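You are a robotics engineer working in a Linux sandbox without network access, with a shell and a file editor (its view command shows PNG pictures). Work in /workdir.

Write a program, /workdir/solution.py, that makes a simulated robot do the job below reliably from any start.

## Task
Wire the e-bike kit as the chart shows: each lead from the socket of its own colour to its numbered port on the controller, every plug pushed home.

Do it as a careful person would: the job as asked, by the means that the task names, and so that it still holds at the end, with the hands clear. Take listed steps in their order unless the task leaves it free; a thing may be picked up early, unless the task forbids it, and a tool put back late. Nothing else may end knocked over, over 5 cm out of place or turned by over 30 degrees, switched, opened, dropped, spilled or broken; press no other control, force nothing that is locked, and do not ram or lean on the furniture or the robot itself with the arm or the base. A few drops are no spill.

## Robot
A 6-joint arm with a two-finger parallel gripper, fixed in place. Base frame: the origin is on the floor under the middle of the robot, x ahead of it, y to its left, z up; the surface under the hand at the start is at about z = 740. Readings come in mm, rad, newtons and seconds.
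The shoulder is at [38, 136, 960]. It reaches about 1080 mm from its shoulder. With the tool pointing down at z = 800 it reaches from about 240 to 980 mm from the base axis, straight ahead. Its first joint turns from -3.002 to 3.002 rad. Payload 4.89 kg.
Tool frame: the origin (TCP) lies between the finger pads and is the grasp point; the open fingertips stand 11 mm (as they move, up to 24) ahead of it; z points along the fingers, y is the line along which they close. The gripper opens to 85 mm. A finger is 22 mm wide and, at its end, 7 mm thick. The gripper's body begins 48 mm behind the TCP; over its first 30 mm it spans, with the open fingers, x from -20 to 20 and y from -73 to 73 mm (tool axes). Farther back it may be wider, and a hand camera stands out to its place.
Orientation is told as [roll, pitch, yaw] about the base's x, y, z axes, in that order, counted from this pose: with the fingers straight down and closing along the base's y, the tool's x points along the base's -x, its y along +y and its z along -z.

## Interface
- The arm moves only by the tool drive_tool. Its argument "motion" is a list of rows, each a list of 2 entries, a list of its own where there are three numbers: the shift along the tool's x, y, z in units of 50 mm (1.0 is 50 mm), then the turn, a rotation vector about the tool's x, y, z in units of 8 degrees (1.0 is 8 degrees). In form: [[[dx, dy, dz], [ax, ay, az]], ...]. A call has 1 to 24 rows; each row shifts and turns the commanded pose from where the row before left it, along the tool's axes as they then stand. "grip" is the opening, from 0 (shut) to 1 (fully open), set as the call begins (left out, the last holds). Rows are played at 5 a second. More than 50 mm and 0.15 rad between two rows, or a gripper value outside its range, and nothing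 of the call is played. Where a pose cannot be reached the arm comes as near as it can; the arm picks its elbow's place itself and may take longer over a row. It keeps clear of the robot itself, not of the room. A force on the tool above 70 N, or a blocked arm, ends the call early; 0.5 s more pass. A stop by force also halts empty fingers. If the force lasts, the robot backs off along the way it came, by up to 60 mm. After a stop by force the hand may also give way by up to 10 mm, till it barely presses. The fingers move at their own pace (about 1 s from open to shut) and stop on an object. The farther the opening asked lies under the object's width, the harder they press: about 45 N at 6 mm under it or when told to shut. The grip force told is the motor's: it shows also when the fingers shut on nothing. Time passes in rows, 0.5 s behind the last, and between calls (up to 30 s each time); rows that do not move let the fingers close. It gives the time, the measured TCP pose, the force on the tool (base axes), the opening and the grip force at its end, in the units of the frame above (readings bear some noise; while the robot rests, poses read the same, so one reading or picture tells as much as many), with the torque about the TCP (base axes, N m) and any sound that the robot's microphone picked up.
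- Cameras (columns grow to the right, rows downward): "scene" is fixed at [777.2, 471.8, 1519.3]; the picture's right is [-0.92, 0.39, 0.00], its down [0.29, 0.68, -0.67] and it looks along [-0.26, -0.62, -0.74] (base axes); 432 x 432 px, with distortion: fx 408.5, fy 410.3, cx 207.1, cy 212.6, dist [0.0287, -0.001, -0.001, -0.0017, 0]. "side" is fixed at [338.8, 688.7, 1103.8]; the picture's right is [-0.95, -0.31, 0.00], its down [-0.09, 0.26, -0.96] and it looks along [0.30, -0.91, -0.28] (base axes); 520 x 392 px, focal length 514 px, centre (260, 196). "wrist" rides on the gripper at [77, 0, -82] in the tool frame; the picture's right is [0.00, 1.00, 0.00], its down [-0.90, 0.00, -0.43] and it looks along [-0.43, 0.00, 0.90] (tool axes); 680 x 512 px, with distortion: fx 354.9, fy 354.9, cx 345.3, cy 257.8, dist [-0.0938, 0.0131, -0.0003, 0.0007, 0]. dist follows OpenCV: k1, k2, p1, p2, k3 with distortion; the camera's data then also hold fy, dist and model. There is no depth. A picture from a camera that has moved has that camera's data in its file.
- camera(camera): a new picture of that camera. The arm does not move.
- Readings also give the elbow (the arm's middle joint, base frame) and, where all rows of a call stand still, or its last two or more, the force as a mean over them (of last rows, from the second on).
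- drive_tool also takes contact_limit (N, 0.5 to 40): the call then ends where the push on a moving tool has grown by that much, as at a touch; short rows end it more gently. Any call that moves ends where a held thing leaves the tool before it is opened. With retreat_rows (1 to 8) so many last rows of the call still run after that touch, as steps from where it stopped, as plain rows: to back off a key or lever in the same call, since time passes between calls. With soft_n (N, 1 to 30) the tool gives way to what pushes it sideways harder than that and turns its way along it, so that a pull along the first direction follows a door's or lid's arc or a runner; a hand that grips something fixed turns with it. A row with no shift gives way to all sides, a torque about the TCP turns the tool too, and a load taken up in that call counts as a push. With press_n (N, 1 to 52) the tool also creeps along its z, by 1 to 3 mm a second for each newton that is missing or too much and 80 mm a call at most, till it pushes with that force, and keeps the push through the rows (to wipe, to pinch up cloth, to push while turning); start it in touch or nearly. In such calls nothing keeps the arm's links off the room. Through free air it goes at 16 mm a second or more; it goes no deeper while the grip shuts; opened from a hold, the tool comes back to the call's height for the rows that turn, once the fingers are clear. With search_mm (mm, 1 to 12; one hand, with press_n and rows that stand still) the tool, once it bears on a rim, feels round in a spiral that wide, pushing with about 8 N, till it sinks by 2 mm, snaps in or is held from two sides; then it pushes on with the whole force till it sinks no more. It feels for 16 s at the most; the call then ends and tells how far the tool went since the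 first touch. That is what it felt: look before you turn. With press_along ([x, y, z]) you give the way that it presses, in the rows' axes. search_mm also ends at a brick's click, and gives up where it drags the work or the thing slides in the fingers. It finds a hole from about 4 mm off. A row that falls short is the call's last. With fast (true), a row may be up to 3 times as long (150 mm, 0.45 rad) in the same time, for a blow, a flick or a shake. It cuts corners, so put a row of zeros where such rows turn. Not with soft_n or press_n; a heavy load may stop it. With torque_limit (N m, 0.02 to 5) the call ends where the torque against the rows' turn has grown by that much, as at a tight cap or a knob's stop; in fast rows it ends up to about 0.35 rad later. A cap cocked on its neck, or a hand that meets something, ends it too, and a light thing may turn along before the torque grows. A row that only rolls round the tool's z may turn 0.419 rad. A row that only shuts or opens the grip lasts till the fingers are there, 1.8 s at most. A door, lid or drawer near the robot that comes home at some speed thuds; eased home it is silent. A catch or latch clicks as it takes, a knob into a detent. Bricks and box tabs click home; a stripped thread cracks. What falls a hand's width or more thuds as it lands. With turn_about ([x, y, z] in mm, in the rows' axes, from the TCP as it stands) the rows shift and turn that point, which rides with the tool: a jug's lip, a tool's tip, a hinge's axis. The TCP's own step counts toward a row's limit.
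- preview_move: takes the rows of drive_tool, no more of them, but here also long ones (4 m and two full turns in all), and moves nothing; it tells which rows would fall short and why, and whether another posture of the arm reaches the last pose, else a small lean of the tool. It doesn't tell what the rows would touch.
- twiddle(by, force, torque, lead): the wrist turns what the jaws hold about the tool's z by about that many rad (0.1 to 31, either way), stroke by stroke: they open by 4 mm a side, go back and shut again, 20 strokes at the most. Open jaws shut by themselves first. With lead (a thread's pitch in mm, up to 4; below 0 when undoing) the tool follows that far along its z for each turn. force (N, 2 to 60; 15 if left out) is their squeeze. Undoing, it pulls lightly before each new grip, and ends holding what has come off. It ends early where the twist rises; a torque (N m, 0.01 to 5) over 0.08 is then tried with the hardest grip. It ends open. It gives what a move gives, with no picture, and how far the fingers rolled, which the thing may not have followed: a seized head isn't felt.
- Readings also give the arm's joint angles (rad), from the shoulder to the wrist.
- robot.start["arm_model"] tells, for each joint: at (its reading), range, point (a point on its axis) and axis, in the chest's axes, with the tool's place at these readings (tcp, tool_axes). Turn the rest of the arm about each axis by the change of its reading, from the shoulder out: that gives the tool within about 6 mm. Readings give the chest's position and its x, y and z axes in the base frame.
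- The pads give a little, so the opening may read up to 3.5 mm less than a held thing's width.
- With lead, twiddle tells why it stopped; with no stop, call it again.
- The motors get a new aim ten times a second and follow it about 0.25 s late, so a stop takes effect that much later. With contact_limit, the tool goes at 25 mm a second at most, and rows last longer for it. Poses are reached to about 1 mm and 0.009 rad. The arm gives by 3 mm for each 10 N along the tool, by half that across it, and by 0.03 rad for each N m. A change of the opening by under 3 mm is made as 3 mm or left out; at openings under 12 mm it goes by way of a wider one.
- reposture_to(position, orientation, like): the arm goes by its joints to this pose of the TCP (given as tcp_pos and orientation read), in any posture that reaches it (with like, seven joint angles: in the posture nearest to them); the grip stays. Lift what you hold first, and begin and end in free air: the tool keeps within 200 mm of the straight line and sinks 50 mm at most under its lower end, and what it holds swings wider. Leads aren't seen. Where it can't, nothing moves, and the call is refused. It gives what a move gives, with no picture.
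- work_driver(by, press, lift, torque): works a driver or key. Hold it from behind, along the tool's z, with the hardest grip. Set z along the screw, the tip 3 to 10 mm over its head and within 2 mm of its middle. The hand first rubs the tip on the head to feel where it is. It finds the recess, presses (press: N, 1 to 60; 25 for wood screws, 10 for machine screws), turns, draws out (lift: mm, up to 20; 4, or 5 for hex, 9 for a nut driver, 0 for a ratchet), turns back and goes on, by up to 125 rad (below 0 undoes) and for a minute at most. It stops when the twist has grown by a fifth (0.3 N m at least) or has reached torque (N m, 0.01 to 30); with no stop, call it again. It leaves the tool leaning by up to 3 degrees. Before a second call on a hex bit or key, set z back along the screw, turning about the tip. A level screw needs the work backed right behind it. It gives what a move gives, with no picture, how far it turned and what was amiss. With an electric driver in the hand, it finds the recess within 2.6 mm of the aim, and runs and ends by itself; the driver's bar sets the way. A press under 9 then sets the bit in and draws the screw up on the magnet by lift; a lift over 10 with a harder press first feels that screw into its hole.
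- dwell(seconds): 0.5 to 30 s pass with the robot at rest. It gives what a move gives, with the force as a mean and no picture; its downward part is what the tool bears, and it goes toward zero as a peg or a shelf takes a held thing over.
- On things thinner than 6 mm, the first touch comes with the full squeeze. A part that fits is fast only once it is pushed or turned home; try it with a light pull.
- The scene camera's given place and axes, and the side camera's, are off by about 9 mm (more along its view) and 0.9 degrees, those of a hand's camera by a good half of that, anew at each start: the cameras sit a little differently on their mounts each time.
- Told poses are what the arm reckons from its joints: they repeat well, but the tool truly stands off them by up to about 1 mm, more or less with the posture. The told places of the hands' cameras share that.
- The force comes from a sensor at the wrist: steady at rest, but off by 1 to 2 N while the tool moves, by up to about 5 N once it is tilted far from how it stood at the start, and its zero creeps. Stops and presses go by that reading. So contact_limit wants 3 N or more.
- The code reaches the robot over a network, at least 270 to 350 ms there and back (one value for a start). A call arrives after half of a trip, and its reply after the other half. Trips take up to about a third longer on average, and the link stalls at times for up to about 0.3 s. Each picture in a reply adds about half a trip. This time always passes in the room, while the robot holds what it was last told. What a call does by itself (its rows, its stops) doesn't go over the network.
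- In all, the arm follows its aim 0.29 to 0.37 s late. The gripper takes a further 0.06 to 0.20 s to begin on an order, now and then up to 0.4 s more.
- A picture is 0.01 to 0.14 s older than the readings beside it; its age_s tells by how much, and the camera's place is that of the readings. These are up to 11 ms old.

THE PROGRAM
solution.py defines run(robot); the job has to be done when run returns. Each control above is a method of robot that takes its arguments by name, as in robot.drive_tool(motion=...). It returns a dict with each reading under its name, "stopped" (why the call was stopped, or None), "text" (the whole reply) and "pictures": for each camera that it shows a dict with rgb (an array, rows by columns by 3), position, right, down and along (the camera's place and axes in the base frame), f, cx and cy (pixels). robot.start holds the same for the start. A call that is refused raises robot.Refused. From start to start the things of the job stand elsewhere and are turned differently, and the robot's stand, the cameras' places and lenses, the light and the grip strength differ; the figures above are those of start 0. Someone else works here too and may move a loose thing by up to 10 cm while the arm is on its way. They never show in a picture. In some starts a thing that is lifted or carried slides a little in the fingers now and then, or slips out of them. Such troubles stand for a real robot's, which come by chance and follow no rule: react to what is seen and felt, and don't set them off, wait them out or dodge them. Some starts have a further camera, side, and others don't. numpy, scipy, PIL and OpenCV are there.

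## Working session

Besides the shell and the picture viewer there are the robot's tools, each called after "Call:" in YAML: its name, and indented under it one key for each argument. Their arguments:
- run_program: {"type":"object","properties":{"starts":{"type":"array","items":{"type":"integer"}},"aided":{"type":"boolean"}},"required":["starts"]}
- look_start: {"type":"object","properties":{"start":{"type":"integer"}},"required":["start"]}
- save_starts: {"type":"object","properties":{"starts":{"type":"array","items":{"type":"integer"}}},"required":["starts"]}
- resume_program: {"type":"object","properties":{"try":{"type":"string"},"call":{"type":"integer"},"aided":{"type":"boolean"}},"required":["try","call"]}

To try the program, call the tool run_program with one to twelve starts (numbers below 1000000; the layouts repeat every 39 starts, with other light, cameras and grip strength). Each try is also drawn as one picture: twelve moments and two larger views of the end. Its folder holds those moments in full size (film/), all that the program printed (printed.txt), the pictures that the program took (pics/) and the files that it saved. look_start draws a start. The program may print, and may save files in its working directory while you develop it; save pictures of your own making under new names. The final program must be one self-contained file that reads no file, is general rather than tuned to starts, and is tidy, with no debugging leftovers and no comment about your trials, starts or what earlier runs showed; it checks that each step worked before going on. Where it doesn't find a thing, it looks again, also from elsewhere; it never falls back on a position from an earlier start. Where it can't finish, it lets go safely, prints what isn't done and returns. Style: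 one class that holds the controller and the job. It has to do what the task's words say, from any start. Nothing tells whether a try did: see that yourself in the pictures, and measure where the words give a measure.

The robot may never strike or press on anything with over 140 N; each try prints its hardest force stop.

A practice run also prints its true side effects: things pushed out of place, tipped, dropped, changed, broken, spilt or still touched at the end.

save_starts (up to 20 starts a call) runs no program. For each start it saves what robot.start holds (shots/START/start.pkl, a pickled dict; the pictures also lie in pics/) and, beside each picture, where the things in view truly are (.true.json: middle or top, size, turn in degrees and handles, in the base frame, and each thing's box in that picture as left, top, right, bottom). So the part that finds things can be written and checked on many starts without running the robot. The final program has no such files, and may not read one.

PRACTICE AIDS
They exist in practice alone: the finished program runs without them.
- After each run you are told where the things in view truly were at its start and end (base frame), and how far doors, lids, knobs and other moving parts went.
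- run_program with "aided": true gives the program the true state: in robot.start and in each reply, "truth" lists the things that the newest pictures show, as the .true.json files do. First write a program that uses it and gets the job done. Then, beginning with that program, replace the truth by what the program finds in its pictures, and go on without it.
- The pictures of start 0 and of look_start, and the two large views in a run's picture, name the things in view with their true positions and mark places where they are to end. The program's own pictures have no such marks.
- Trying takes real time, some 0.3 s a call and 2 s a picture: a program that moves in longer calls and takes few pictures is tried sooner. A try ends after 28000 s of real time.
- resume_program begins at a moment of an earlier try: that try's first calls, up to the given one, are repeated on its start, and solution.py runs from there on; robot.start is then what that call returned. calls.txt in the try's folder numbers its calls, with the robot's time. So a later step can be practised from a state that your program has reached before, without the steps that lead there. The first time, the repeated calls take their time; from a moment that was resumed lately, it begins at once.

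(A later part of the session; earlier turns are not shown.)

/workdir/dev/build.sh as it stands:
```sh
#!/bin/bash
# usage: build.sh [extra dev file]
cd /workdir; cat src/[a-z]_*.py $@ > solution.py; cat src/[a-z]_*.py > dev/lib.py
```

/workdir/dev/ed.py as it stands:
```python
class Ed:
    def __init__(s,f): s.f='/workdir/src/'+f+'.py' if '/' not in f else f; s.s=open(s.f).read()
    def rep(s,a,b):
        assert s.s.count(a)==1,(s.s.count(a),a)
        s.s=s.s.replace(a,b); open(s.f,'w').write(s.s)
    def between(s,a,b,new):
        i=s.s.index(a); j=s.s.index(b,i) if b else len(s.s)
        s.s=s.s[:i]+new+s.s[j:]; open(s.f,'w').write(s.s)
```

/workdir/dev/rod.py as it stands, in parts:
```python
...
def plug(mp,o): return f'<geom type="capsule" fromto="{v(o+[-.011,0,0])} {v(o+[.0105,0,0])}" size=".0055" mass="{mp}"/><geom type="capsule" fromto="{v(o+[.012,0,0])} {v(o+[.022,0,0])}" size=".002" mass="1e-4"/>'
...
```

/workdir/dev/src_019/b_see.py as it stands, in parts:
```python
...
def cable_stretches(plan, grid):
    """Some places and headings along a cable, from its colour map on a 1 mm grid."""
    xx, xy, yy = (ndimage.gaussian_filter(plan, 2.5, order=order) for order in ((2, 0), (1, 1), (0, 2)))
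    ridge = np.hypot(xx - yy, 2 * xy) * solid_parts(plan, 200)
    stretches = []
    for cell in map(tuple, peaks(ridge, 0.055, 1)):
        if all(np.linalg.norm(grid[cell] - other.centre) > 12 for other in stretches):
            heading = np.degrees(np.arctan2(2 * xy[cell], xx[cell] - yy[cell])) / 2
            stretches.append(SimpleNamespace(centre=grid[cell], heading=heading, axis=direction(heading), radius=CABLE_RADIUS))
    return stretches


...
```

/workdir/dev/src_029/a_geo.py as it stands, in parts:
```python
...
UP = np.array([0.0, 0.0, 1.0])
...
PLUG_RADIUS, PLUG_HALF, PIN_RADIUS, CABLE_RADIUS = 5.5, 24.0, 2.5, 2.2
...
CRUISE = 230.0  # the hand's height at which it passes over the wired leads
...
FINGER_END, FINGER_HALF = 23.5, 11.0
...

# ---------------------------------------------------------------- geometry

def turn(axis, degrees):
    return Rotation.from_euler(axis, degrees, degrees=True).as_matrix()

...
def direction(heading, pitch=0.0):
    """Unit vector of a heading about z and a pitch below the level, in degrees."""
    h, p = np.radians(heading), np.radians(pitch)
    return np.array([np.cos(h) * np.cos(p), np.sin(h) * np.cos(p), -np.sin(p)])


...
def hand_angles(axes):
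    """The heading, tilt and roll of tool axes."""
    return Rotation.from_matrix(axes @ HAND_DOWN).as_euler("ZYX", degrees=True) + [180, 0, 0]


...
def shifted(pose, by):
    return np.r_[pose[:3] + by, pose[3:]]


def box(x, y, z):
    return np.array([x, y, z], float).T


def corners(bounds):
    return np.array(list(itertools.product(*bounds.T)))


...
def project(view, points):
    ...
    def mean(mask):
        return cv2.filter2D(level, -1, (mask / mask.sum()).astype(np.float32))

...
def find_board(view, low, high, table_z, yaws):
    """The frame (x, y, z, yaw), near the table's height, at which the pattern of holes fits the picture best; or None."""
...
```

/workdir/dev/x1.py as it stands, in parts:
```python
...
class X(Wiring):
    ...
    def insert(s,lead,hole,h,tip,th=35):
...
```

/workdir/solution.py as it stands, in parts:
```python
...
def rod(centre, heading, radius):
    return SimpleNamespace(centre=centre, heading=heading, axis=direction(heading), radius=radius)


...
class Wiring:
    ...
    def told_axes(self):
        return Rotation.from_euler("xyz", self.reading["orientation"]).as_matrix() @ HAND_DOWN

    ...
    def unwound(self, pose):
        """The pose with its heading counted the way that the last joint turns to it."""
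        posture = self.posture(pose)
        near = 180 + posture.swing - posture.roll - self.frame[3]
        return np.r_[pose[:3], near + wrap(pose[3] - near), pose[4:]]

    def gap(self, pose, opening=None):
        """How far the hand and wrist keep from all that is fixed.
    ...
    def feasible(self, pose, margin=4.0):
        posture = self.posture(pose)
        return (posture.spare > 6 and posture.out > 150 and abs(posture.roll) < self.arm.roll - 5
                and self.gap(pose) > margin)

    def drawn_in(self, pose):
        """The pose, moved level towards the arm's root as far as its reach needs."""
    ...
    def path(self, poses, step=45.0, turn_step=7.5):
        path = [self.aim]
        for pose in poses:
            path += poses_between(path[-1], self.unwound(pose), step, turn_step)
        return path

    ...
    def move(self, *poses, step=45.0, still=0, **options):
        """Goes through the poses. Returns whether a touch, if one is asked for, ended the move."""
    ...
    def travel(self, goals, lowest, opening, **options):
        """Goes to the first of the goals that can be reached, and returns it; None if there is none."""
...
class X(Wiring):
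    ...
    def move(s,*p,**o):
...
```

View /workdir/runs/030_start3528/film.png

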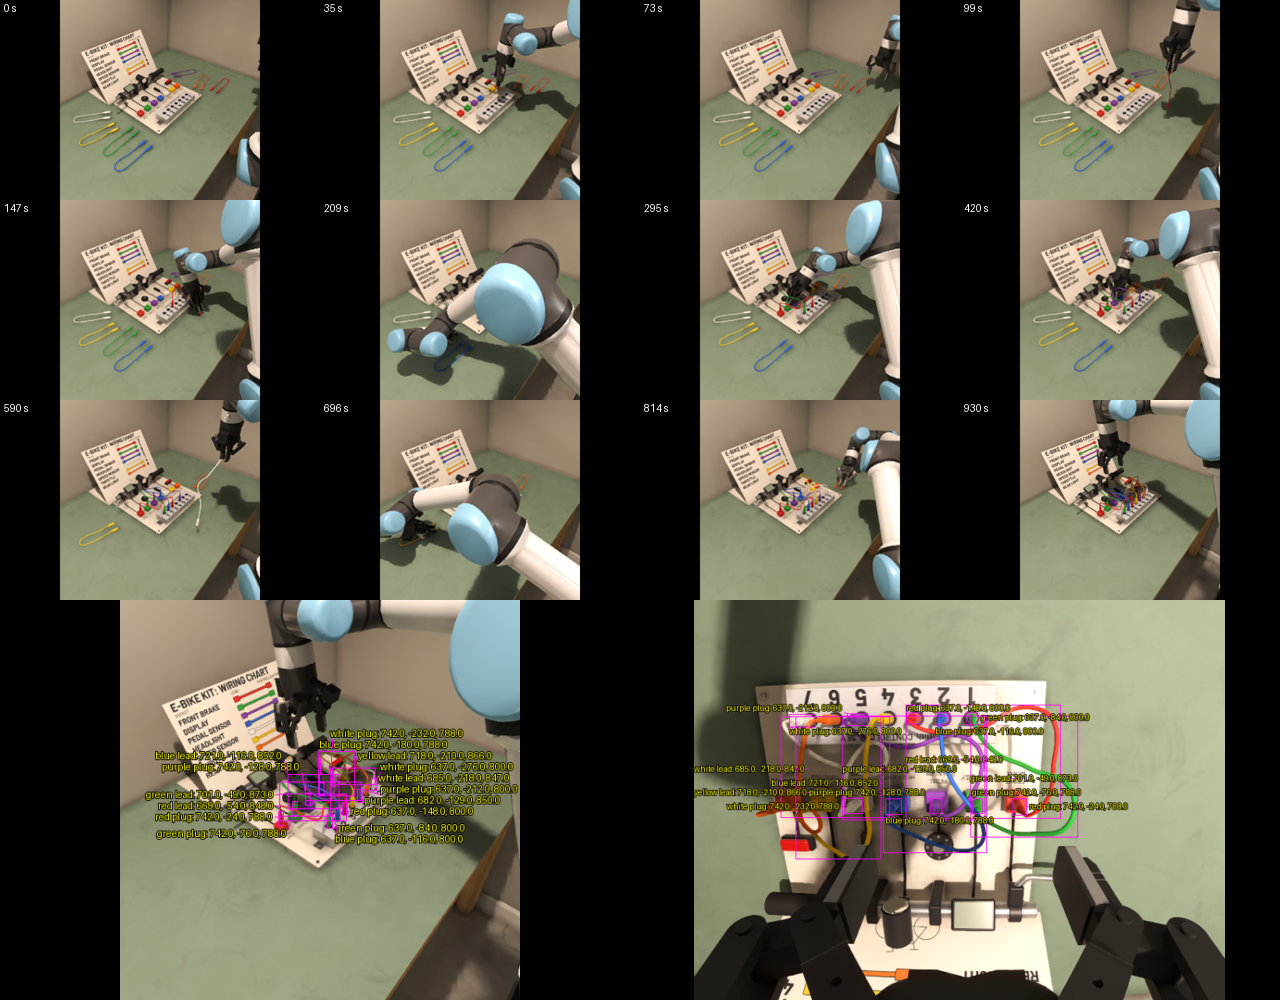

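```bash
cd /workdir && python3 - <<'E'
p='src/a_geo.py'; s=open(p).read()
if not s.startswith('"""'):
    s='''"""Wires the e-bike kit as its chart shows.

The hand camera finds the board and is calibrated on its holes; it then reads the sockets' colours and the chart.
Each lead goes first into its port and then into its socket: the plug is found in two close pictures, taken
at a slant from behind, set upright over the hole and pushed till it snaps in. A plug that lies badly or slips
is laid down and taken afresh. A last look makes sure that no hole is empty.
"""
'''+s
    open(p,'w').write(s)
E
dev/build.sh; cp -r src dev/src_030
python3 - <<'E'
import ast,re,collections
s=open('solution.py').read(); t=ast.parse(s)
names=collections.Counter(re.findall(r'[A-Za-z_]\w*',s))
for n in ast.walk(t):
    if isinstance(n,(ast.FunctionDef,ast.ClassDef)) and names[n.name]<2: print('unused def',n.name)
    if isinstance(n,ast.Name) and isinstance(n.ctx,ast.Store) and names[n.id]<2: print('unused name',n.id,n.lineno)
for f in ast.walk(t):
    if isinstance(f,ast.FunctionDef):
        st={n.id for n in ast.walk(f) if isinstance(n,ast.Name) and isinstance(n.ctx,ast.Store)}|{a.arg for a in f.args.args}
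        ld={n.id for n in ast.walk(f) if isinstance(n,ast.Name) and isinstance(n.ctx,ast.Load)}
        if st-ld-{'_'}: print(f.name,st-ld-{'_'})
L=s.splitlines(); print(len(L),'lines; over 120:',sum(len(l)>120 for l in L),'max',max(map(len,L)))
for i,l in enumerate(L,1):
    if len(l)>120: print(i,len(l),l)
E
grep -nE "truth|open\(|pickle|print\(|imwrite|trial|debug" solution.py
```

```text
unused def run
unused def __init__
1161 lines; over 120: 26 max 141
47 121 HAND_BALLS = np.array([(86, 12, -97, 20), (86, -12, -97, 20), (55, 0, -110, 16), (-35, 15, -97, 22), (-35, -15, -97, 22),
50 123 OPEN_GRIPPER = np.array([[(-12, 41, -30), (12, 52, 12)], [(-12, -52, -30), (12, -41, 12)], [(-15, 40, -60), (15, 70, -26)],
164 122     """The frame (x, y, z, yaw), near the table's height, at which the pattern of holes fits the picture best; or None."""
204 121     near = find_board(view, frame[:2] - [140, 240], frame[:2] + [240, 240], frame[2], frame[3] + np.arange(-3, 3.1, 0.5))
386 121     """Plugs within a box that show in all views, the clearest first. Unless `flat` on the table, they need two views."""
391 124         depth = ndimage.map_coordinates(cv2.distanceTransform(solid, cv2.DIST_L2, 5), project(view, cells).T[::-1], order=1)
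396 124     scores = np.array([outline_scores(views, maps, cells, np.tile(way, (len(cells), 1)), 0.4).mean(axis=1) for way in ways])
413 122     found = [plug for flat in (True, False) for plug in find_plugs(views, maps, near - 140, near + [140, 140, 100], flat)]
477 122             stretches.append(rod(grid[cell], np.degrees(np.arctan2(2 * xy[cell], xx[cell] - yy[cell])) / 2, CABLE_RADIUS))
575 123         return self.unwound(np.r_[back @ (self.reading["tcp_pos"] - self.frame[:3]), hand_angles(back @ self.told_axes())])
597 126         balls = np.vstack([np.c_[pose[:3] + hand[:, :3] @ hand_axes(*pose[3:]).T, hand[:, 3]], np.c_[joints, np.full(3, 66)]])
649 127             clear = all(self.gap(pose, opening) > margin and self.posture(pose).spare > 4 for pose in self.path(poses, 25)[3:])
656 122         for goal in itertools.islice((goal for goal in goals if self.feasible(goal) and self.gap(goal, opening) > 4), 12):
753 123         A first plug should lie flat and let the other end fall in front of the controller; a second must be off the board.
812 123         """The lead's loose plugs, the one to take first in front, its thin parts and the leads that lie on it; or None."""
841 121         """A plug's tip, and its axis's angle from z towards x, in the frame of a tool that closes on it at this pose."""
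844 129         return SimpleNamespace(tip=(centre - pose[:3]) @ axes + PLUG_HALF * axis, angle=np.degrees(np.arctan2(axis[0], axis[2])))
848 123         choices = itertools.product((35, 43, 50), (0, -12, 12, -24, 24), (0, -25, 25, -50, 50, -90, 90), range(len(plugs)))
867 122         """Poses and openings that take a plug or else a thin part from above, just to move the lead, the surest first."""
881 123             ends = corners(box((-FINGER_HALF, FINGER_HALF), np.array([-1, 1]) * (left + right + 14) / 2, [FINGER_END] * 2))
938 141         ends = [self.drawn_in(self.unwound(np.r_[spot, HANG, way, 10, 0])) for spot, way in ((self.aim[:2], self.aim[3]), ((x, y), heading))]
952 123         """Lowers the held lead onto the freest of the spots. Returns the plug's place and heading, and the pose for it."""
966 121         x, y, _ = centre - 16 * direction(heading) + (30 + 2 * plug.lanes[3].max()) * direction(heading + 90 * plug.curl)
968 123         self.move(shifted(self.aim, -(50 + np.linalg.norm((pose[:3] - centre)[:2])) * UP), shifted(pose, 25 * UP), step=25)
986 121         """Opens the fingers a little, draws them back and lifts them upright, so that any loop slides off their tips."""
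992 125             self.travel([self.drawn_in(np.r_[self.aim[:2], CRUISE, self.aim[3], 0, 0])], 0, opening, step=7, contact_limit=5)
1133:            print(f"Setback: {setback}.")
1148:            print("Not done: no lead is wired.")
1154:                print("All seven leads are wired.")
1157:            print(f"Not done: the lead to port {self.chart[lead] + 1}.")
```

```bash
cd /workdir && python3 - <<'E'
import sys; sys.path.insert(0,'dev')
from ed import Ed
def R(f,a,b): Ed(f).rep(a,b)
s=open('src/a_geo.py').read()
i=s.index('HAND_BALLS ='); j=s.index('\n\n\n# ---------------------------------------------------------------- geometry')
s=s[:i]+'''HAND_BALLS = np.array([
    (86, 12, -97, 20), (86, -12, -97, 20), (55, 0, -110, 16), (-35, 15, -97, 22), (-35, -15, -97, 22),
    (0, 0, -115, 45), (0, 0, -170, 44), (0, 42, -62, 22), (0, -42, -62, 22), (0, 0, -70, 26),
    (0, 35, -35, 18), (0, -35, -35, 18), (0, 13, -10, 12), (0, -13, -10, 12)], float)
OPEN_GRIPPER = np.array([
    [(-12, 41, -30), (12, 52, 12)], [(-12, -52, -30), (12, -41, 12)], [(-15, 40, -60), (15, 70, -26)],
    [(-15, -70, -60), (15, -40, -26)], [(-20, -75, -70), (20, 75, -50)]], float)'''+s[j:]
open('src/a_geo.py','w').write(s)
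R('a_geo','at which the pattern of holes fits the picture best; or None','at which the pattern of holes fits best; or None')
R('a_geo','''    near = find_board(view, frame[:2] - [140, 240], frame[:2] + [240, 240], frame[2], frame[3] + np.arange(-3, 3.1, 0.5))
''','''    yaws = frame[3] + np.arange(-3, 3.1, 0.5)
    near = find_board(view, frame[:2] - [140, 240], frame[:2] + [240, 240], frame[2], yaws)
''')
R('b_see','Unless `flat` on the table, they need two views.','Unless `flat`, they need two views.')
R('b_see','''        depth = ndimage.map_coordinates(cv2.distanceTransform(solid, cv2.DIST_L2, 5), project(view, cells).T[::-1], order=1)
''','''        inside = cv2.distanceTransform(solid, cv2.DIST_L2, 5)
        depth = ndimage.map_coordinates(inside, project(view, cells).T[::-1], order=1)
''')
R('b_see','''0.4).mean(axis=1) for way in ways])''','''0.4).mean(axis=1)
                       for way in ways])''')
R('b_see','''    found = [plug for flat in (True, False) for plug''','''    found = [plug for flat in (True, False)
             for plug''')
R('b_see','''            stretches.append(rod(grid[cell], np.degrees(np.arctan2(2 * xy[cell], xx[cell] - yy[cell])) / 2, CABLE_RADIUS))
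''','''            heading = np.degrees(np.arctan2(2 * xy[cell], xx[cell] - yy[cell])) / 2
            stretches.append(rod(grid[cell], heading, CABLE_RADIUS))
''')
R('d_job','''        return self.unwound(np.r_[back @ (self.reading["tcp_pos"] - self.frame[:3]), hand_angles(back @ self.told_axes())])
''','''        place = back @ (self.reading["tcp_pos"] - self.frame[:3])
        return self.unwound(np.r_[place, hand_angles(back @ self.told_axes())])
''')
R('d_job','''hand[:, 3]], np.c_[joints''','''hand[:, 3]],
                           np.c_[joints''')
R('d_job','''.spare > 4 for pose in self.path(poses, 25)[3:])''','''.spare > 4
                        for pose in self.path(poses, 25)[3:])''')
R('d_job','''        for goal in itertools.islice((goal for goal in goals if self.feasible(goal) and self.gap(goal, opening) > 4), 12):
''','''        free = (goal for goal in goals if self.feasible(goal) and self.gap(goal, opening) > 4)
        for goal in itertools.islice(free, 12):
''')
R('d_job','in front of the controller; a second must be off the board.','in front of the controller;\n        a second must be off the board.')
R('d_job',"The lead's loose plugs, the one to take first in front, its thin parts and the leads that lie on it; or None.","The lead's loose plugs, the better one first, its thin parts and the leads that lie on it; or None.")
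R('d_job',"in the frame of a tool that closes on it at this pose.","in the frame of a tool that takes it at this pose.")
R('d_job','''PLUG_HALF * axis, angle=''','''PLUG_HALF * axis,
                               angle=''')
R('d_job','''        choices = itertools.product((35, 43, 50), (0, -12, 12, -24, 24), (0, -25, 25, -50, 50, -90, 90), range(len(plugs)))
''','''        slants, skews, spins = (35, 43, 50), (0, -12, 12, -24, 24), (0, -25, 25, -50, 50, -90, 90)
        choices = itertools.product(slants, skews, spins, range(len(plugs)))
''')
R('d_job',"take a plug or else a thin part from above, just to move the lead, the surest first.","take a plug or a thin part from above to move the lead, the surest first.")
R('d_job','''            ends = corners(box((-FINGER_HALF, FINGER_HALF), np.array([-1, 1]) * (left + right + 14) / 2, [FINGER_END] * 2))
''','''            wide = (left + right + 14) / 2
            ends = corners(box((-FINGER_HALF, FINGER_HALF), (-wide, wide), (FINGER_END, FINGER_END)))
''')
R('d_job','''way, 10, 0])) for spot, way in''','''way, 10, 0]))
                for spot, way in''')
R('d_job',"onto the freest of the spots. Returns the plug's place and heading, and the pose for it.","onto the freest spot. Returns the plug's place and heading, and the pose for it.")
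R('d_job','''        x, y, _ = centre - 16 * direction(heading) + (30 + 2 * plug.lanes[3].max()) * direction(heading + 90 * plug.curl)
''','''        apart = 30 + 2 * plug.lanes[3].max()
        x, y, _ = centre - 16 * direction(heading) + apart * direction(heading + 90 * plug.curl)
''')
R('d_job','''        self.move(shifted(self.aim, -(50 + np.linalg.norm((pose[:3] - centre)[:2])) * UP), shifted(pose, 25 * UP), step=25)
''','''        sink = 50 + np.linalg.norm((pose[:3] - centre)[:2])
        self.move(shifted(self.aim, -sink * UP), shifted(pose, 25 * UP), step=25)
''')
R('d_job',"so that any loop slides off their tips.","so that any loop slides off them.")
R('d_job','''            self.travel([self.drawn_in(np.r_[self.aim[:2], CRUISE, self.aim[3], 0, 0])], 0, opening, step=7, contact_limit=5)
''','''            above = self.drawn_in(np.r_[self.aim[:2], CRUISE, self.aim[3], 0, 0])
            self.travel([above], 0, opening, step=7, contact_limit=5)
''')
E
dev/build.sh; python3 -c "
import solution
L=open('solution.py').read().splitlines(); print(len(L),max(map(len,L)))"; diff -r dev/src_030 src | grep -c '^>' ; md5sum solution.py; cp -r src dev/src_031; rm -rf __pycache__
```

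```text
1180 120
48
111755a6a822ea5ae09d5594822e79af  solution.py
```

Call:
run_program:
  starts: [500000,500001,500002,500003,500004,500005,500006,500007,500008,500009,500010,500011]

```text
start 500000: the program ran to its end; ended at 967 s after 400 calls; force stops 0; side effects: none; picture: runs/031_start500000/film.png
truly, at the start (base frame, mm): red lead middle [624.0, -623.0, 743.0]; red plug middle [588.0, -532.0, 746.0], turned 10.0 degrees; red plug middle [628.0, -526.0, 746.0], turned 10.0 degrees; green lead middle [670.0, 156.0, 743.0]; green plug middle [682.0, 59.0, 746.0], turned 19.0 degrees; green plug middle [719.0, 72.0, 746.0], turned 19.0 degrees; purple lead middle [739.0, -582.0, 744.0]; purple plug middle [776.0, -493.0, 746.0], turned 148.0 degrees; purple plug middle [809.0, -514.0, 746.0], turned 129.0 degrees; blue lead middle [451.0, 111.0, 743.0]; blue plug middle [468.0, 15.0, 746.0], turned 23.0 degrees; blue plug middle [505.0, 30.0, 746.0], turned 23.0 degrees; white lead middle [849.0, 121.0, 743.0]; white plug middle [854.0, 21.0, 746.0], turned 33.0 degrees; white plug middle [888.0, 42.0, 746.0], turned 31.0 degrees; yellow lead middle [800.0, 171.0, 743.0]
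truly, at the end (base frame, mm): red lead middle [670.0, -104.0, 848.0]; red plug middle [742.0, -74.0, 788.0], turned 124.0 degrees; red plug middle [637.0, -198.0, 800.0], turned -9.0 degrees; green lead middle [702.0, -97.0, 872.0]; green plug middle [638.0, -134.0, 800.0], turned 170.0 degrees; green plug middle [742.0, -126.0, 788.0], turned -76.0 degrees; purple lead middle [684.0, -180.0, 850.0]; purple plug middle [742.0, -178.0, 788.0], turned 119.0 degrees; purple plug middle [637.0, -262.0, 800.0], turned -9.0 degrees; blue lead middle [722.0, -166.0, 852.0]; blue plug middle [638.0, -166.0, 800.0], turned 171.0 degrees; blue plug middle [742.0, -230.0, 788.0], turned -100.0 degrees; white lead middle [723.0, -319.0, 811.0]; white plug middle [742.0, -282.0, 788.0], turned -95.0 degrees; white plug middle [637.0, -326.0, 800.0], turned -169.0 degrees; yellow lead middle [720.0, -257.0, 863.0]
All seven leads are wired.

start 500001: the program ran to its end; ended at 964 s after 394 calls; force stops 0; side effects: none; picture: runs/031_start500001/film.png
truly, at the start (base frame, mm): red lead middle [551.0, -533.0, 743.0]; red plug middle [503.0, -448.0, 746.0], turned 18.0 degrees; red plug middle [541.0, -436.0, 746.0], turned 18.0 degrees; green lead middle [622.0, 204.0, 743.0]; green plug middle [633.0, 107.0, 746.0], turned 18.0 degrees; green plug middle [671.0, 120.0, 746.0], turned 19.0 degrees; purple lead middle [802.0, -559.0, 743.0]; purple plug middle [753.0, -476.0, 746.0], turned 20.0 degrees; purple plug middle [790.0, -463.0, 746.0], turned 20.0 degrees; blue lead middle [499.0, 122.0, 743.0]; blue plug middle [446.0, 41.0, 746.0], turned -21.0 degrees; blue plug middle [483.0, 27.0, 746.0], turned -21.0 degrees; white lead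 middle [800.0, 163.0, 743.0]; white plug middle [813.0, 66.0, 746.0], turned 20.0 degrees; white plug middle [850.0, 79.0, 746.0], turned 20.0 degrees; yellow lead middle [692.0, 194.0, 743.0]
truly, at the end (base frame, mm): red lead middle [619.0, -54.0, 847.0]; red plug middle [692.0, -24.0, 788.0], turned 123.0 degrees; red plug middle [587.0, -148.0, 800.0], turned -10.0 degrees; green lead middle [651.0, -45.0, 871.0]; green plug middle [587.0, -84.0, 800.0], turned 171.0 degrees; green plug middle [692.0, -75.0, 788.0], turned -75.0 degrees; purple lead middle [633.0, -130.0, 850.0]; purple plug middle [692.0, -128.0, 788.0], turned 126.0 degrees; purple plug middle [587.0, -212.0, 800.0], turned -10.0 degrees; blue lead middle [673.0, -116.0, 848.0]; blue plug middle [587.0, -116.0, 800.0], turned 170.0 degrees; blue plug middle [692.0, -180.0, 788.0], turned -100.0 degrees; white lead middle [631.0, -218.0, 842.0]; white plug middle [692.0, -231.0, 788.0], turned -94.0 degrees; white plug middle [587.0, -276.0, 800.0], turned -170.0 degrees; yellow lead middle [671.0, -209.0, 862.0]
All seven leads are wired.

start 500002: the program ran to its end; ended at 920 s after 375 calls; force stops 0; side effects: none; picture: runs/031_start500002/film.png
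truly, at the start (base frame, mm): red lead middle [450.0, -525.0, 743.0]; red plug middle [466.0, -429.0, 746.0], turned -21.0 degrees; red plug middle [503.0, -443.0, 746.0], turned -21.0 degrees; green lead middle [653.0, 146.0, 743.0]; green plug middle [631.0, 52.0, 746.0], turned -1.0 degrees; green plug middle [671.0, 50.0, 746.0], turned -1.0 degrees; purple lead middle [792.0, -537.0, 743.0]; purple plug middle [790.0, -441.0, 746.0], turned -10.0 degrees; purple plug middle [829.0, -448.0, 746.0], turned -10.0 degrees; blue lead middle [521.0, 150.0, 743.0]; blue plug middle [548.0, 56.0, 746.0], turned 29.0 degrees; blue plug middle [583.0, 75.0, 746.0], turned 29.0 degrees; white lead middle [898.0, 163.0, 743.0]; white plug middle [824.0, 100.0, 746.0], turned -37.0 degrees; white plug middle [855.0, 75.0, 746.0], turned -37.0 degrees; yellow lead middle [730.0, 226.0, 743.0]
truly, at the end (base frame, mm): red lead middle [619.0, -54.0, 847.0]; red plug middle [692.0, -24.0, 788.0], turned 122.0 degrees; red plug middle [587.0, -148.0, 800.0], turned -10.0 degrees; green lead middle [652.0, -49.0, 873.0]; green plug middle [587.0, -84.0, 800.0], turned 171.0 degrees; green plug middle [692.0, -76.0, 788.0], turned -75.0 degrees; purple lead middle [633.0, -129.0, 849.0]; purple plug middle [692.0, -128.0, 788.0], turned 125.0 degrees; purple plug middle [587.0, -212.0, 800.0], turned -10.0 degrees; blue lead middle [672.0, -116.0, 846.0]; blue plug middle [587.0, -116.0, 800.0], turned 171.0 degrees; blue plug middle [692.0, -180.0, 788.0], turned -100.0 degrees; white lead middle [631.0, -219.0, 841.0]; white plug middle [692.0, -232.0, 788.0], turned -85.0 degrees; white plug middle [587.0, -276.0, 800.0], turned -169.0 degrees; yellow lead middle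 [671.0, -208.0, 862.0]
All seven leads are wired.

start 500003: the program ran to its end; ended at 1210 s after 509 calls; force stops 0; side effects: none; picture: runs/031_start500003/film.png
truly, at the start (base frame, mm): red lead middle [572.0, -296.0, 743.0]; red plug middle [616.0, -209.0, 746.0], turned -38.0 degrees; red plug middle [647.0, -234.0, 746.0], turned -38.0 degrees; green lead middle [816.0, 264.0, 743.0]; green plug middle [781.0, 174.0, 746.0], turned -10.0 degrees; green plug middle [819.0, 166.0, 746.0], turned -7.0 degrees; purple lead middle [939.0, -413.0, 743.0]; purple plug middle [874.0, -342.0, 746.0], turned 31.0 degrees; purple plug middle [909.0, -321.0, 746.0], turned 31.0 degrees; blue lead middle [696.0, 306.0, 743.0]; blue plug middle [699.0, 209.0, 746.0], turned 15.0 degrees; blue plug middle [738.0, 219.0, 746.0], turned 15.0 degrees; white lead middle [991.0, 279.0, 743.0]; white plug middle [1013.0, 184.0, 746.0], turned 26.0 degrees; white plug middle [1050.0, 201.0, 746.0], turned 26.0 degrees; yellow lead middle [890.0, 318.0, 743.0]
truly, at the end (base frame, mm): red lead middle [769.0, 46.0, 847.0]; red plug middle [842.0, 76.0, 788.0], turned 124.0 degrees; red plug middle [737.0, -48.0, 800.0], turned -10.0 degrees; green lead middle [800.0, 52.0, 872.0]; green plug middle [737.0, 16.0, 800.0], turned 171.0 degrees; green plug middle [842.0, 24.0, 788.0], turned -73.0 degrees; purple lead middle [783.0, -29.0, 850.0]; purple plug middle [842.0, -27.0, 788.0], turned 99.0 degrees; purple plug middle [737.0, -112.0, 800.0], turned -10.0 degrees; blue lead middle [820.0, -14.0, 850.0]; blue plug middle [737.0, -16.0, 800.0], turned 171.0 degrees; blue plug middle [842.0, -80.0, 788.0], turned -100.0 degrees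; white lead middle [781.0, -116.0, 840.0]; white plug middle [842.0, -131.0, 789.0], turned -124.0 degrees; white plug middle [737.0, -176.0, 800.0], turned -170.0 degrees; yellow lead middle [820.0, -108.0, 864.0]
All seven leads are wired.

start 500004: the program ran to its end; ended at 898 s after 375 calls; force stops 0; side effects: none; picture: runs/031_start500004/film.png
truly, at the start (base frame, mm): red lead middle [457.0, -402.0, 743.0]; red plug middle [472.0, -306.0, 746.0], turned -20.0 degrees; red plug middle [509.0, -320.0, 746.0], turned -20.0 degrees; green lead middle [660.0, 312.0, 743.0]; green plug middle [631.0, 220.0, 746.0], turned -5.0 degrees; green plug middle [670.0, 216.0, 746.0], turned -5.0 degrees; purple lead middle [695.0, -419.0, 743.0]; purple plug middle [732.0, -329.0, 746.0], turned -34.0 degrees; purple plug middle [765.0, -352.0, 746.0], turned -34.0 degrees; blue lead middle [463.0, 166.0, 743.0]; blue plug middle [427.0, 75.0, 746.0], turned -9.0 degrees; blue plug middle [467.0, 69.0, 746.0], turned -9.0 degrees; white lead middle [813.0, 316.0, 743.0]; white plug middle [814.0, 219.0, 746.0], turned 13.0 degrees; white plug middle [853.0, 228.0, 746.0], turned 13.0 degrees; yellow lead middle [753.0, 267.0, 743.0]
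truly, at the end (base frame, mm): red lead middle [619.0, 46.0, 848.0]; red plug middle [692.0, 76.0, 788.0], turned 124.0 degrees; red plug middle [587.0, -48.0, 800.0], turned -10.0 degrees; green lead middle [651.0, 52.0, 873.0]; green plug middle [587.0, 16.0, 800.0], turned 170.0 degrees; green plug middle [692.0, 24.0, 788.0], turned -76.0 degrees; purple lead middle [633.0, -30.0, 849.0]; purple plug middle [692.0, -28.0, 788.0], turned 125.0 degrees; purple plug middle [587.0, -112.0, 800.0], turned -10.0 degrees; blue lead middle [671.0, -16.0, 846.0]; blue plug middle [587.0, -16.0, 800.0], turned 171.0 degrees; blue plug middle [692.0, -80.0, 788.0], turned -99.0 degrees; white lead middle [631.0, -118.0, 842.0]; white plug middle [692.0, -132.0, 788.0], turned -91.0 degrees; white plug middle [587.0, -176.0, 800.0], turned -170.0 degrees; yellow lead middle [671.0, -107.0, 861.0]
All seven leads are wired.

start 500005: the program ran to its end; ended at 998 s after 402 calls; force stops 0; side effects: none; picture: runs/031_start500005/film.png
truly, at the start (base frame, mm): red lead middle [642.0, -478.0, 743.0]; red plug middle [577.0, -405.0, 746.0], turned 30.0 degrees; red plug middle [612.0, -385.0, 746.0], turned 30.0 degrees; green lead middle [753.0, 175.0, 743.0]; green plug middle [725.0, 82.0, 746.0], turned -5.0 degrees; green plug middle [765.0, 78.0, 746.0], turned -4.0 degrees; purple lead middle [836.0, -508.0, 743.0]; purple plug middle [872.0, -418.0, 746.0], turned -33.0 degrees; purple plug middle [906.0, -440.0, 746.0], turned -33.0 degrees; blue lead middle [524.0, 104.0, 743.0]; blue plug middle [536.0, 7.0, 746.0], turned 20.0 degrees; blue plug middle [574.0, 20.0, 746.0], turned 20.0 degrees; white lead middle [965.0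, 149.0, 743.0]; white plug middle [897.0, 79.0, 746.0], turned -32.0 degrees; white plug middle [931.0, 57.0, 746.0], turned -31.0 degrees; yellow lead middle [835.0, 170.0, 743.0]
truly, at the end (base frame, mm): red lead middle [720.0, -55.0, 848.0]; red plug middle [792.0, -25.0, 788.0], turned 120.0 degrees; red plug middle [687.0, -148.0, 800.0], turned -10.0 degrees; green lead middle [751.0, -49.0, 872.0]; green plug middle [687.0, -84.0, 800.0], turned 170.0 degrees; green plug middle [792.0, -76.0, 788.0], turned -76.0 degrees; purple lead middle [733.0, -130.0, 849.0]; purple plug middle [792.0, -128.0, 788.0], turned 125.0 degrees; purple plug middle [687.0, -212.0, 800.0], turned -10.0 degrees; blue lead middle [770.0, -117.0, 848.0]; blue plug middle [687.0, -116.0, 800.0], turned 170.0 degrees; blue plug middle [792.0, -181.0, 788.0], turned -100.0 degrees; white lead middle [735.0, -219.0, 847.0]; white plug middle [792.0, -233.0, 788.0], turned -91.0 degrees; white plug middle [687.0, -276.0, 800.0], turned -169.0 degrees; yellow lead middle [769.0, -213.0, 867.0]
All seven leads are wired.

start 500006: the program ran to its end; ended at 898 s after 376 calls; force stops 0; side effects: none; picture: runs/031_start500006/film.png
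truly, at the start (base frame, mm): red lead middle [582.0, -441.0, 743.0]; red plug middle [606.0, -346.0, 746.0], turned -26.0 degrees; red plug middle [642.0, -364.0, 746.0], turned -26.0 degrees; green lead middle [740.0, 295.0, 743.0]; green plug middle [732.0, 198.0, 746.0], turned 8.0 degrees; green plug middle [772.0, 203.0, 746.0], turned 8.0 degrees; purple lead middle [864.0, -419.0, 743.0]; purple plug middle [826.0, -330.0, 746.0], turned 13.0 degrees; purple plug middle [865.0, -322.0, 746.0], turned 13.0 degrees; blue lead middle [533.0, 137.0, 743.0]; blue plug middle [563.0, 44.0, 746.0], turned 30.0 degrees; blue plug middle [597.0, 64.0, 746.0], turned 30.0 degrees; white lead middle [946.0, 272.0, 743.0]; white plug middle [969.0, 178.0, 746.0], turned 26.0 degrees; white plug middle [1005.0, 195.0, 746.0], turned 27.0 degrees; yellow lead middle [835.0, 256.0, 743.0]
truly, at the end (base frame, mm): red lead middle [719.0, 46.0, 847.0]; red plug middle [792.0, 76.0, 788.0], turned 123.0 degrees; red plug middle [687.0, -48.0, 800.0], turned -10.0 degrees; green lead middle [752.0, 52.0, 873.0]; green plug middle [688.0, 16.0, 800.0], turned 171.0 degrees; green plug middle [792.0, 24.0, 788.0], turned -77.0 degrees; purple lead middle [733.0, -31.0, 850.0]; purple plug middle [792.0, -28.0, 788.0], turned 126.0 degrees; purple plug middle [687.0, -112.0, 800.0], turned -10.0 degrees; blue lead middle [772.0, -18.0, 845.0]; blue plug middle [687.0, -16.0, 800.0], turned 171.0 degrees; blue plug middle [792.0, -80.0, 788.0], turned -99.0 degrees; white lead middle [730.0, -118.0, 842.0]; white plug middle [792.0, -131.0, 788.0], turned -79.0 degrees; white plug middle [688.0, -176.0, 800.0], turned -170.0 degrees; yellow lead middle [771.0, -107.0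, 862.0]
All seven leads are wired.

start 500007: the program ran to its end; ended at 1103 s after 456 calls; force stops 0; side effects: none; picture: runs/031_start500007/film.png
truly, at the start (base frame, mm): red lead middle [554.0, -493.0, 743.0]; red plug middle [509.0, -406.0, 746.0], turned 16.0 degrees; red plug middle [547.0, -396.0, 746.0], turned 16.0 degrees; green lead middle [690.0, 160.0, 744.0]; green plug middle [671.0, 64.0, 746.0], turned 4.0 degrees; green plug middle [712.0, 65.0, 746.0], turned 3.0 degrees; purple lead middle [869.0, -547.0, 743.0]; purple plug middle [823.0, -461.0, 746.0], turned 17.0 degrees; purple plug middle [861.0, -450.0, 746.0], turned 17.0 degrees; blue lead middle [592.0, 100.0, 743.0]; blue plug middle [518.0, 37.0, 746.0], turned -37.0 degrees; blue plug middle [549.0, 13.0, 746.0], turned -37.0 degrees; white lead middle [865.0, 167.0, 743.0]; white plug middle [859.0, 70.0, 746.0], turned 9.0 degrees; white plug middle [899.0, 76.0, 746.0], turned 9.0 degrees; yellow lead middle [713.0, 224.0, 743.0]
truly, at the end (base frame, mm): red lead middle [669.0, -54.0, 848.0]; red plug middle [742.0, -24.0, 788.0], turned 123.0 degrees; red plug middle [637.0, -148.0, 800.0], turned -9.0 degrees; green lead middle [701.0, -48.0, 872.0]; green plug middle [637.0, -84.0, 800.0], turned 171.0 degrees; green plug middle [742.0, -76.0, 788.0], turned -75.0 degrees; purple lead middle [682.0, -130.0, 850.0]; purple plug middle [742.0, -128.0, 788.0], turned 141.0 degrees; purple plug middle [637.0, -212.0, 800.0], turned -9.0 degrees; blue lead middle [721.0, -114.0, 853.0]; blue plug middle [637.0, -116.0, 800.0], turned 170.0 degrees; blue plug middle [742.0, -179.0, 788.0], turned -99.0 degrees; white lead middle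 [681.0, -217.0, 840.0]; white plug middle [742.0, -231.0, 788.0], turned -106.0 degrees; white plug middle [637.0, -276.0, 800.0], turned -169.0 degrees; yellow lead middle [719.0, -210.0, 866.0]
All seven leads are wired.

start 500008: the program ran to its end; ended at 949 s after 395 calls; force stops 0; side effects: none; picture: runs/031_start500008/film.png
truly, at the start (base frame, mm): red lead middle [662.0, -317.0, 743.0]; red plug middle [621.0, -229.0, 746.0], turned 14.0 degrees; red plug middle [660.0, -220.0, 746.0], turned 14.0 degrees; green lead middle [795.0, 247.0, 743.0]; green plug middle [782.0, 151.0, 746.0], turned 4.0 degrees; green plug middle [822.0, 153.0, 746.0], turned 4.0 degrees; purple lead middle [936.0, -419.0, 743.0]; purple plug middle [871.0, -346.0, 746.0], turned 31.0 degrees; purple plug middle [906.0, -326.0, 746.0], turned 31.0 degrees; blue lead middle [570.0, 226.0, 743.0]; blue plug middle [582.0, 129.0, 746.0], turned 20.0 degrees; blue plug middle [619.0, 142.0, 746.0], turned 20.0 degrees; white lead middle [953.0, 297.0, 743.0]; white plug middle [970.0, 201.0, 746.0], turned 23.0 degrees; white plug middle [1007.0, 216.0, 746.0], turned 23.0 degrees; yellow lead middle [856.0, 318.0, 743.0]
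truly, at the end (base frame, mm): red lead middle [767.0, 45.0, 845.0]; red plug middle [842.0, 76.0, 788.0], turned 145.0 degrees; red plug middle [737.0, -48.0, 800.0], turned -10.0 degrees; green lead middle [800.0, 54.0, 871.0]; green plug middle [737.0, 16.0, 800.0], turned 171.0 degrees; green plug middle [842.0, 24.0, 788.0], turned -74.0 degrees; purple lead middle [782.0, -30.0, 849.0]; purple plug middle [842.0, -28.0, 788.0], turned 126.0 degrees; purple plug middle [737.0, -112.0, 800.0], turned -10.0 degrees; blue lead middle [821.0, -16.0, 847.0]; blue plug middle [737.0, -16.0, 800.0], turned 170.0 degrees; blue plug middle [842.0, -80.0, 788.0], turned -99.0 degrees; white lead middle [781.0, -118.0, 842.0]; white plug middle [842.0, -132.0, 788.0], turned -84.0 degrees; white plug middle [737.0, -176.0, 800.0], turned -168.0 degrees; yellow lead middle [821.0, -107.0, 861.0]
All seven leads are wired.

start 500009: the program ran to its end; ended at 966 s after 399 calls; force stops 0; side effects: none; picture: runs/031_start500009/film.png
truly, at the start (base frame, mm): red lead middle [495.0, -473.0, 743.0]; red plug middle [441.0, -393.0, 746.0], turned 23.0 degrees; red plug middle [478.0, -377.0, 746.0], turned 20.0 degrees; green lead middle [634.0, 171.0, 743.0]; green plug middle [630.0, 74.0, 746.0], turned 10.0 degrees; green plug middle [669.0, 80.0, 746.0], turned 10.0 degrees; purple lead middle [778.0, -520.0, 743.0]; purple plug middle [766.0, -424.0, 746.0], turned -4.0 degrees; purple plug middle [806.0, -427.0, 746.0], turned -4.0 degrees; blue lead middle [536.0, 101.0, 743.0]; blue plug middle [479.0, 23.0, 746.0], turned -23.0 degrees; blue plug middle [515.0, 7.0, 746.0], turned -23.0 degrees; white lead middle [848.0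, 173.0, 743.0]; white plug middle [795.0, 91.0, 746.0], turned -21.0 degrees; white plug middle [832.0, 77.0, 746.0], turned -21.0 degrees; yellow lead middle [716.0, 181.0, 743.0]
truly, at the end (base frame, mm): red lead middle [621.0, -54.0, 849.0]; red plug middle [692.0, -24.0, 788.0], turned 124.0 degrees; red plug middle [587.0, -148.0, 800.0], turned -10.0 degrees; green lead middle [651.0, -48.0, 873.0]; green plug middle [587.0, -84.0, 800.0], turned 171.0 degrees; green plug middle [692.0, -76.0, 788.0], turned -75.0 degrees; purple lead middle [633.0, -132.0, 853.0]; purple plug middle [692.0, -128.0, 788.0], turned 127.0 degrees; purple plug middle [587.0, -212.0, 800.0], turned -9.0 degrees; blue lead middle [665.0, -118.0, 866.0]; blue plug middle [587.0, -116.0, 800.0], turned 170.0 degrees; blue plug middle [692.0, -180.0, 788.0], turned -71.0 degrees; white lead middle [631.0, -218.0, 841.0]; white plug middle [692.0, -232.0, 788.0], turned -90.0 degrees; white plug middle [587.0, -276.0, 800.0], turned -169.0 degrees; yellow lead middle [670.0, -205.0, 860.0]
All seven leads are wired.

start 500010: the program ran to its end; ended at 1093 s after 448 calls; force stops 0; side effects: none; picture: runs/031_start500010/film.png
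truly, at the start (base frame, mm): red lead middle [699.0, -369.0, 743.0]; red plug middle [630.0, -300.0, 746.0], turned 34.0 degrees; red plug middle [663.0, -278.0, 746.0], turned 34.0 degrees; green lead middle [795.0, 361.0, 743.0]; green plug middle [786.0, 264.0, 746.0], turned 7.0 degrees; green plug middle [826.0, 268.0, 746.0], turned 7.0 degrees; purple lead middle [958.0, -406.0, 743.0]; purple plug middle [905.0, -325.0, 746.0], turned 22.0 degrees; purple plug middle [942.0, -310.0, 746.0], turned 22.0 degrees; blue lead middle [623.0, 205.0, 743.0]; blue plug middle [602.0, 110.0, 746.0], turned 0.0 degrees; blue plug middle [642.0, 110.0, 746.0], turned 0.0 degrees; white lead middle [1027.0, 316.0, 743.0]; white plug middle [1013.0, 220.0, 746.0], turned 4.0 degrees; white plug middle [1052.0, 222.0, 746.0], turned 4.0 degrees; yellow lead middle [921.0, 355.0, 743.0]
truly, at the end (base frame, mm): red lead middle [769.0, 97.0, 845.0]; red plug middle [842.0, 126.0, 788.0], turned 120.0 degrees; red plug middle [737.0, 2.0, 800.0], turned -10.0 degrees; green lead middle [801.0, 104.0, 872.0]; green plug middle [737.0, 66.0, 800.0], turned 170.0 degrees; green plug middle [842.0, 75.0, 788.0], turned -76.0 degrees; purple lead middle [783.0, 19.0, 849.0]; purple plug middle [842.0, 22.0, 788.0], turned 135.0 degrees; purple plug middle [737.0, -62.0, 800.0], turned -10.0 degrees; blue lead middle [818.0, 10.0, 818.0]; blue plug middle [737.0, 34.0, 800.0], turned 171.0 degrees; blue plug middle [842.0, -29.0, 788.0], turned -100.0 degrees; white lead middle [781.0, -68.0, 840.0]; white plug middle [842.0, -81.0, 788.0], turned -98.0 degrees; white plug middle [737.0, -126.0, 800.0], turned -170.0 degrees; yellow lead middle [822.0, -56.0, 860.0]
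All seven leads are wired.

start 500011: the program ran to its end; ended at 971 s after 403 calls; force stops 0; side effects: none; picture: runs/031_start500011/film.png
truly, at the start (base frame, mm): red lead middle [565.0, -445.0, 743.0]; red plug middle [592.0, -351.0, 746.0], turned -27.0 degrees; red plug middle [627.0, -370.0, 746.0], turned -27.0 degrees; green lead middle [772.0, 236.0, 743.0]; green plug middle [739.0, 144.0, 746.0], turned -7.0 degrees; green plug middle [778.0, 138.0, 746.0], turned -7.0 degrees; purple lead middle [937.0, -485.0, 743.0]; purple plug middle [887.0, -402.0, 746.0], turned 20.0 degrees; purple plug middle [925.0, -388.0, 746.0], turned 20.0 degrees; blue lead middle [592.0, 187.0, 743.0]; blue plug middle [553.0, 98.0, 746.0], turned -11.0 degrees; blue plug middle [592.0, 90.0, 746.0], turned -11.0 degrees; white lead middle [932.0, 214.0, 743.0]; white plug middle [921.0, 118.0, 746.0], turned 6.0 degrees; white plug middle [961.0, 121.0, 746.0], turned 6.0 degrees; yellow lead middle [832.0, 228.0, 743.0]
truly, at the end (base frame, mm): red lead middle [720.0, -4.0, 848.0]; red plug middle [792.0, 26.0, 788.0], turned 125.0 degrees; red plug middle [687.0, -98.0, 800.0], turned -10.0 degrees; green lead middle [751.0, 3.0, 871.0]; green plug middle [687.0, -34.0, 800.0], turned 171.0 degrees; green plug middle [792.0, -26.0, 788.0], turned -76.0 degrees; purple lead middle [733.0, -81.0, 852.0]; purple plug middle [792.0, -78.0, 788.0], turned 128.0 degrees; purple plug middle [687.0, -162.0, 800.0], turned -9.0 degrees; blue lead middle [768.0, -68.0, 862.0]; blue plug middle [687.0, -66.0, 800.0], turned 170.0 degrees; blue plug middle [792.0, -130.0, 788.0], turned -99.0 degrees; white lead middle [730.0,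 -168.0, 840.0]; white plug middle [792.0, -181.0, 788.0], turned -99.0 degrees; white plug middle [687.0, -226.0, 800.0], turned -170.0 degrees; yellow lead middle [769.0, -159.0, 866.0]
All seven leads are wired.
```

```bash
cd /workdir; ls runs/031_start500000 runs/031_start500000/film; ls runs/031_start500000/pics | tail -8; tail -25 runs/031_start500000/calls.txt | cut -c1-260; cat > dev/ends.py <<'E'
import sys,glob,cv2,numpy as np
T=[]
for f in [g for a in sys.argv[1:] for g in sorted(glob.glob('runs/'+a))]:
    P=sorted(glob.glob(f+'/pics/*wrist*.png')+glob.glob(f+'/pics/*wrist*.jpg')); im=cv2.imread(P[-2])[70:290,170:520]
    im=cv2.resize(im,None,fx=1.8,fy=1.8,interpolation=cv2.INTER_CUBIC)[::-1,::-1].copy(); cv2.putText(im,f[14:],(5,20),0,.7,(255,255,255),2); T.append(im)
T+=[0*T[0]]*(-len(T)%3)
cv2.imwrite('dev/m.png',np.vstack([np.hstack(T[i:i+3]) for i in range(0,len(T),3)]))
E
python3 dev/ends.py '031_*'
```

```text
runs/031_start500000:
calls.txt
film
film.png
pics
printed.txt
solution.py

runs/031_start500000/film:
00_0s.png
01_35s.png
02_72s.png
03_98s.png
04_144s.png
05_216s.png
06_313s.png
07_446s.png
08_617s.png
09_722s.png
10_851s.png
11_967s.png
427_wrist.json
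427_wrist.png
448_wrist.json
448_wrist.png
451_wrist.json
451_wrist.png
454_wrist.json
454_wrist.png
376 914.1 s preview_move
377 916.3 s drive_tool
378 918.9 s drive_tool
379 922.0 s drive_tool
380 924.0 s drive_tool
381 925.8 s drive_tool
382 926.1 s preview_move
383 931.9 s drive_tool
384 935.9 s drive_tool
385 937.5 s drive_tool
386 940.9 s drive_tool
387 944.0 s drive_tool
388 945.6 s drive_tool
389 949.0 s drive_tool
390 949.3 s preview_move
391 955.7 s drive_tool
392 956.1 s preview_move
393 960.2 s drive_tool
394 960.6 s camera
395 961.2 s preview_move
396 963.3 s drive_tool
397 963.6 s camera
398 964.2 s preview_move
399 966.4 s drive_tool
400 966.7 s camera
```

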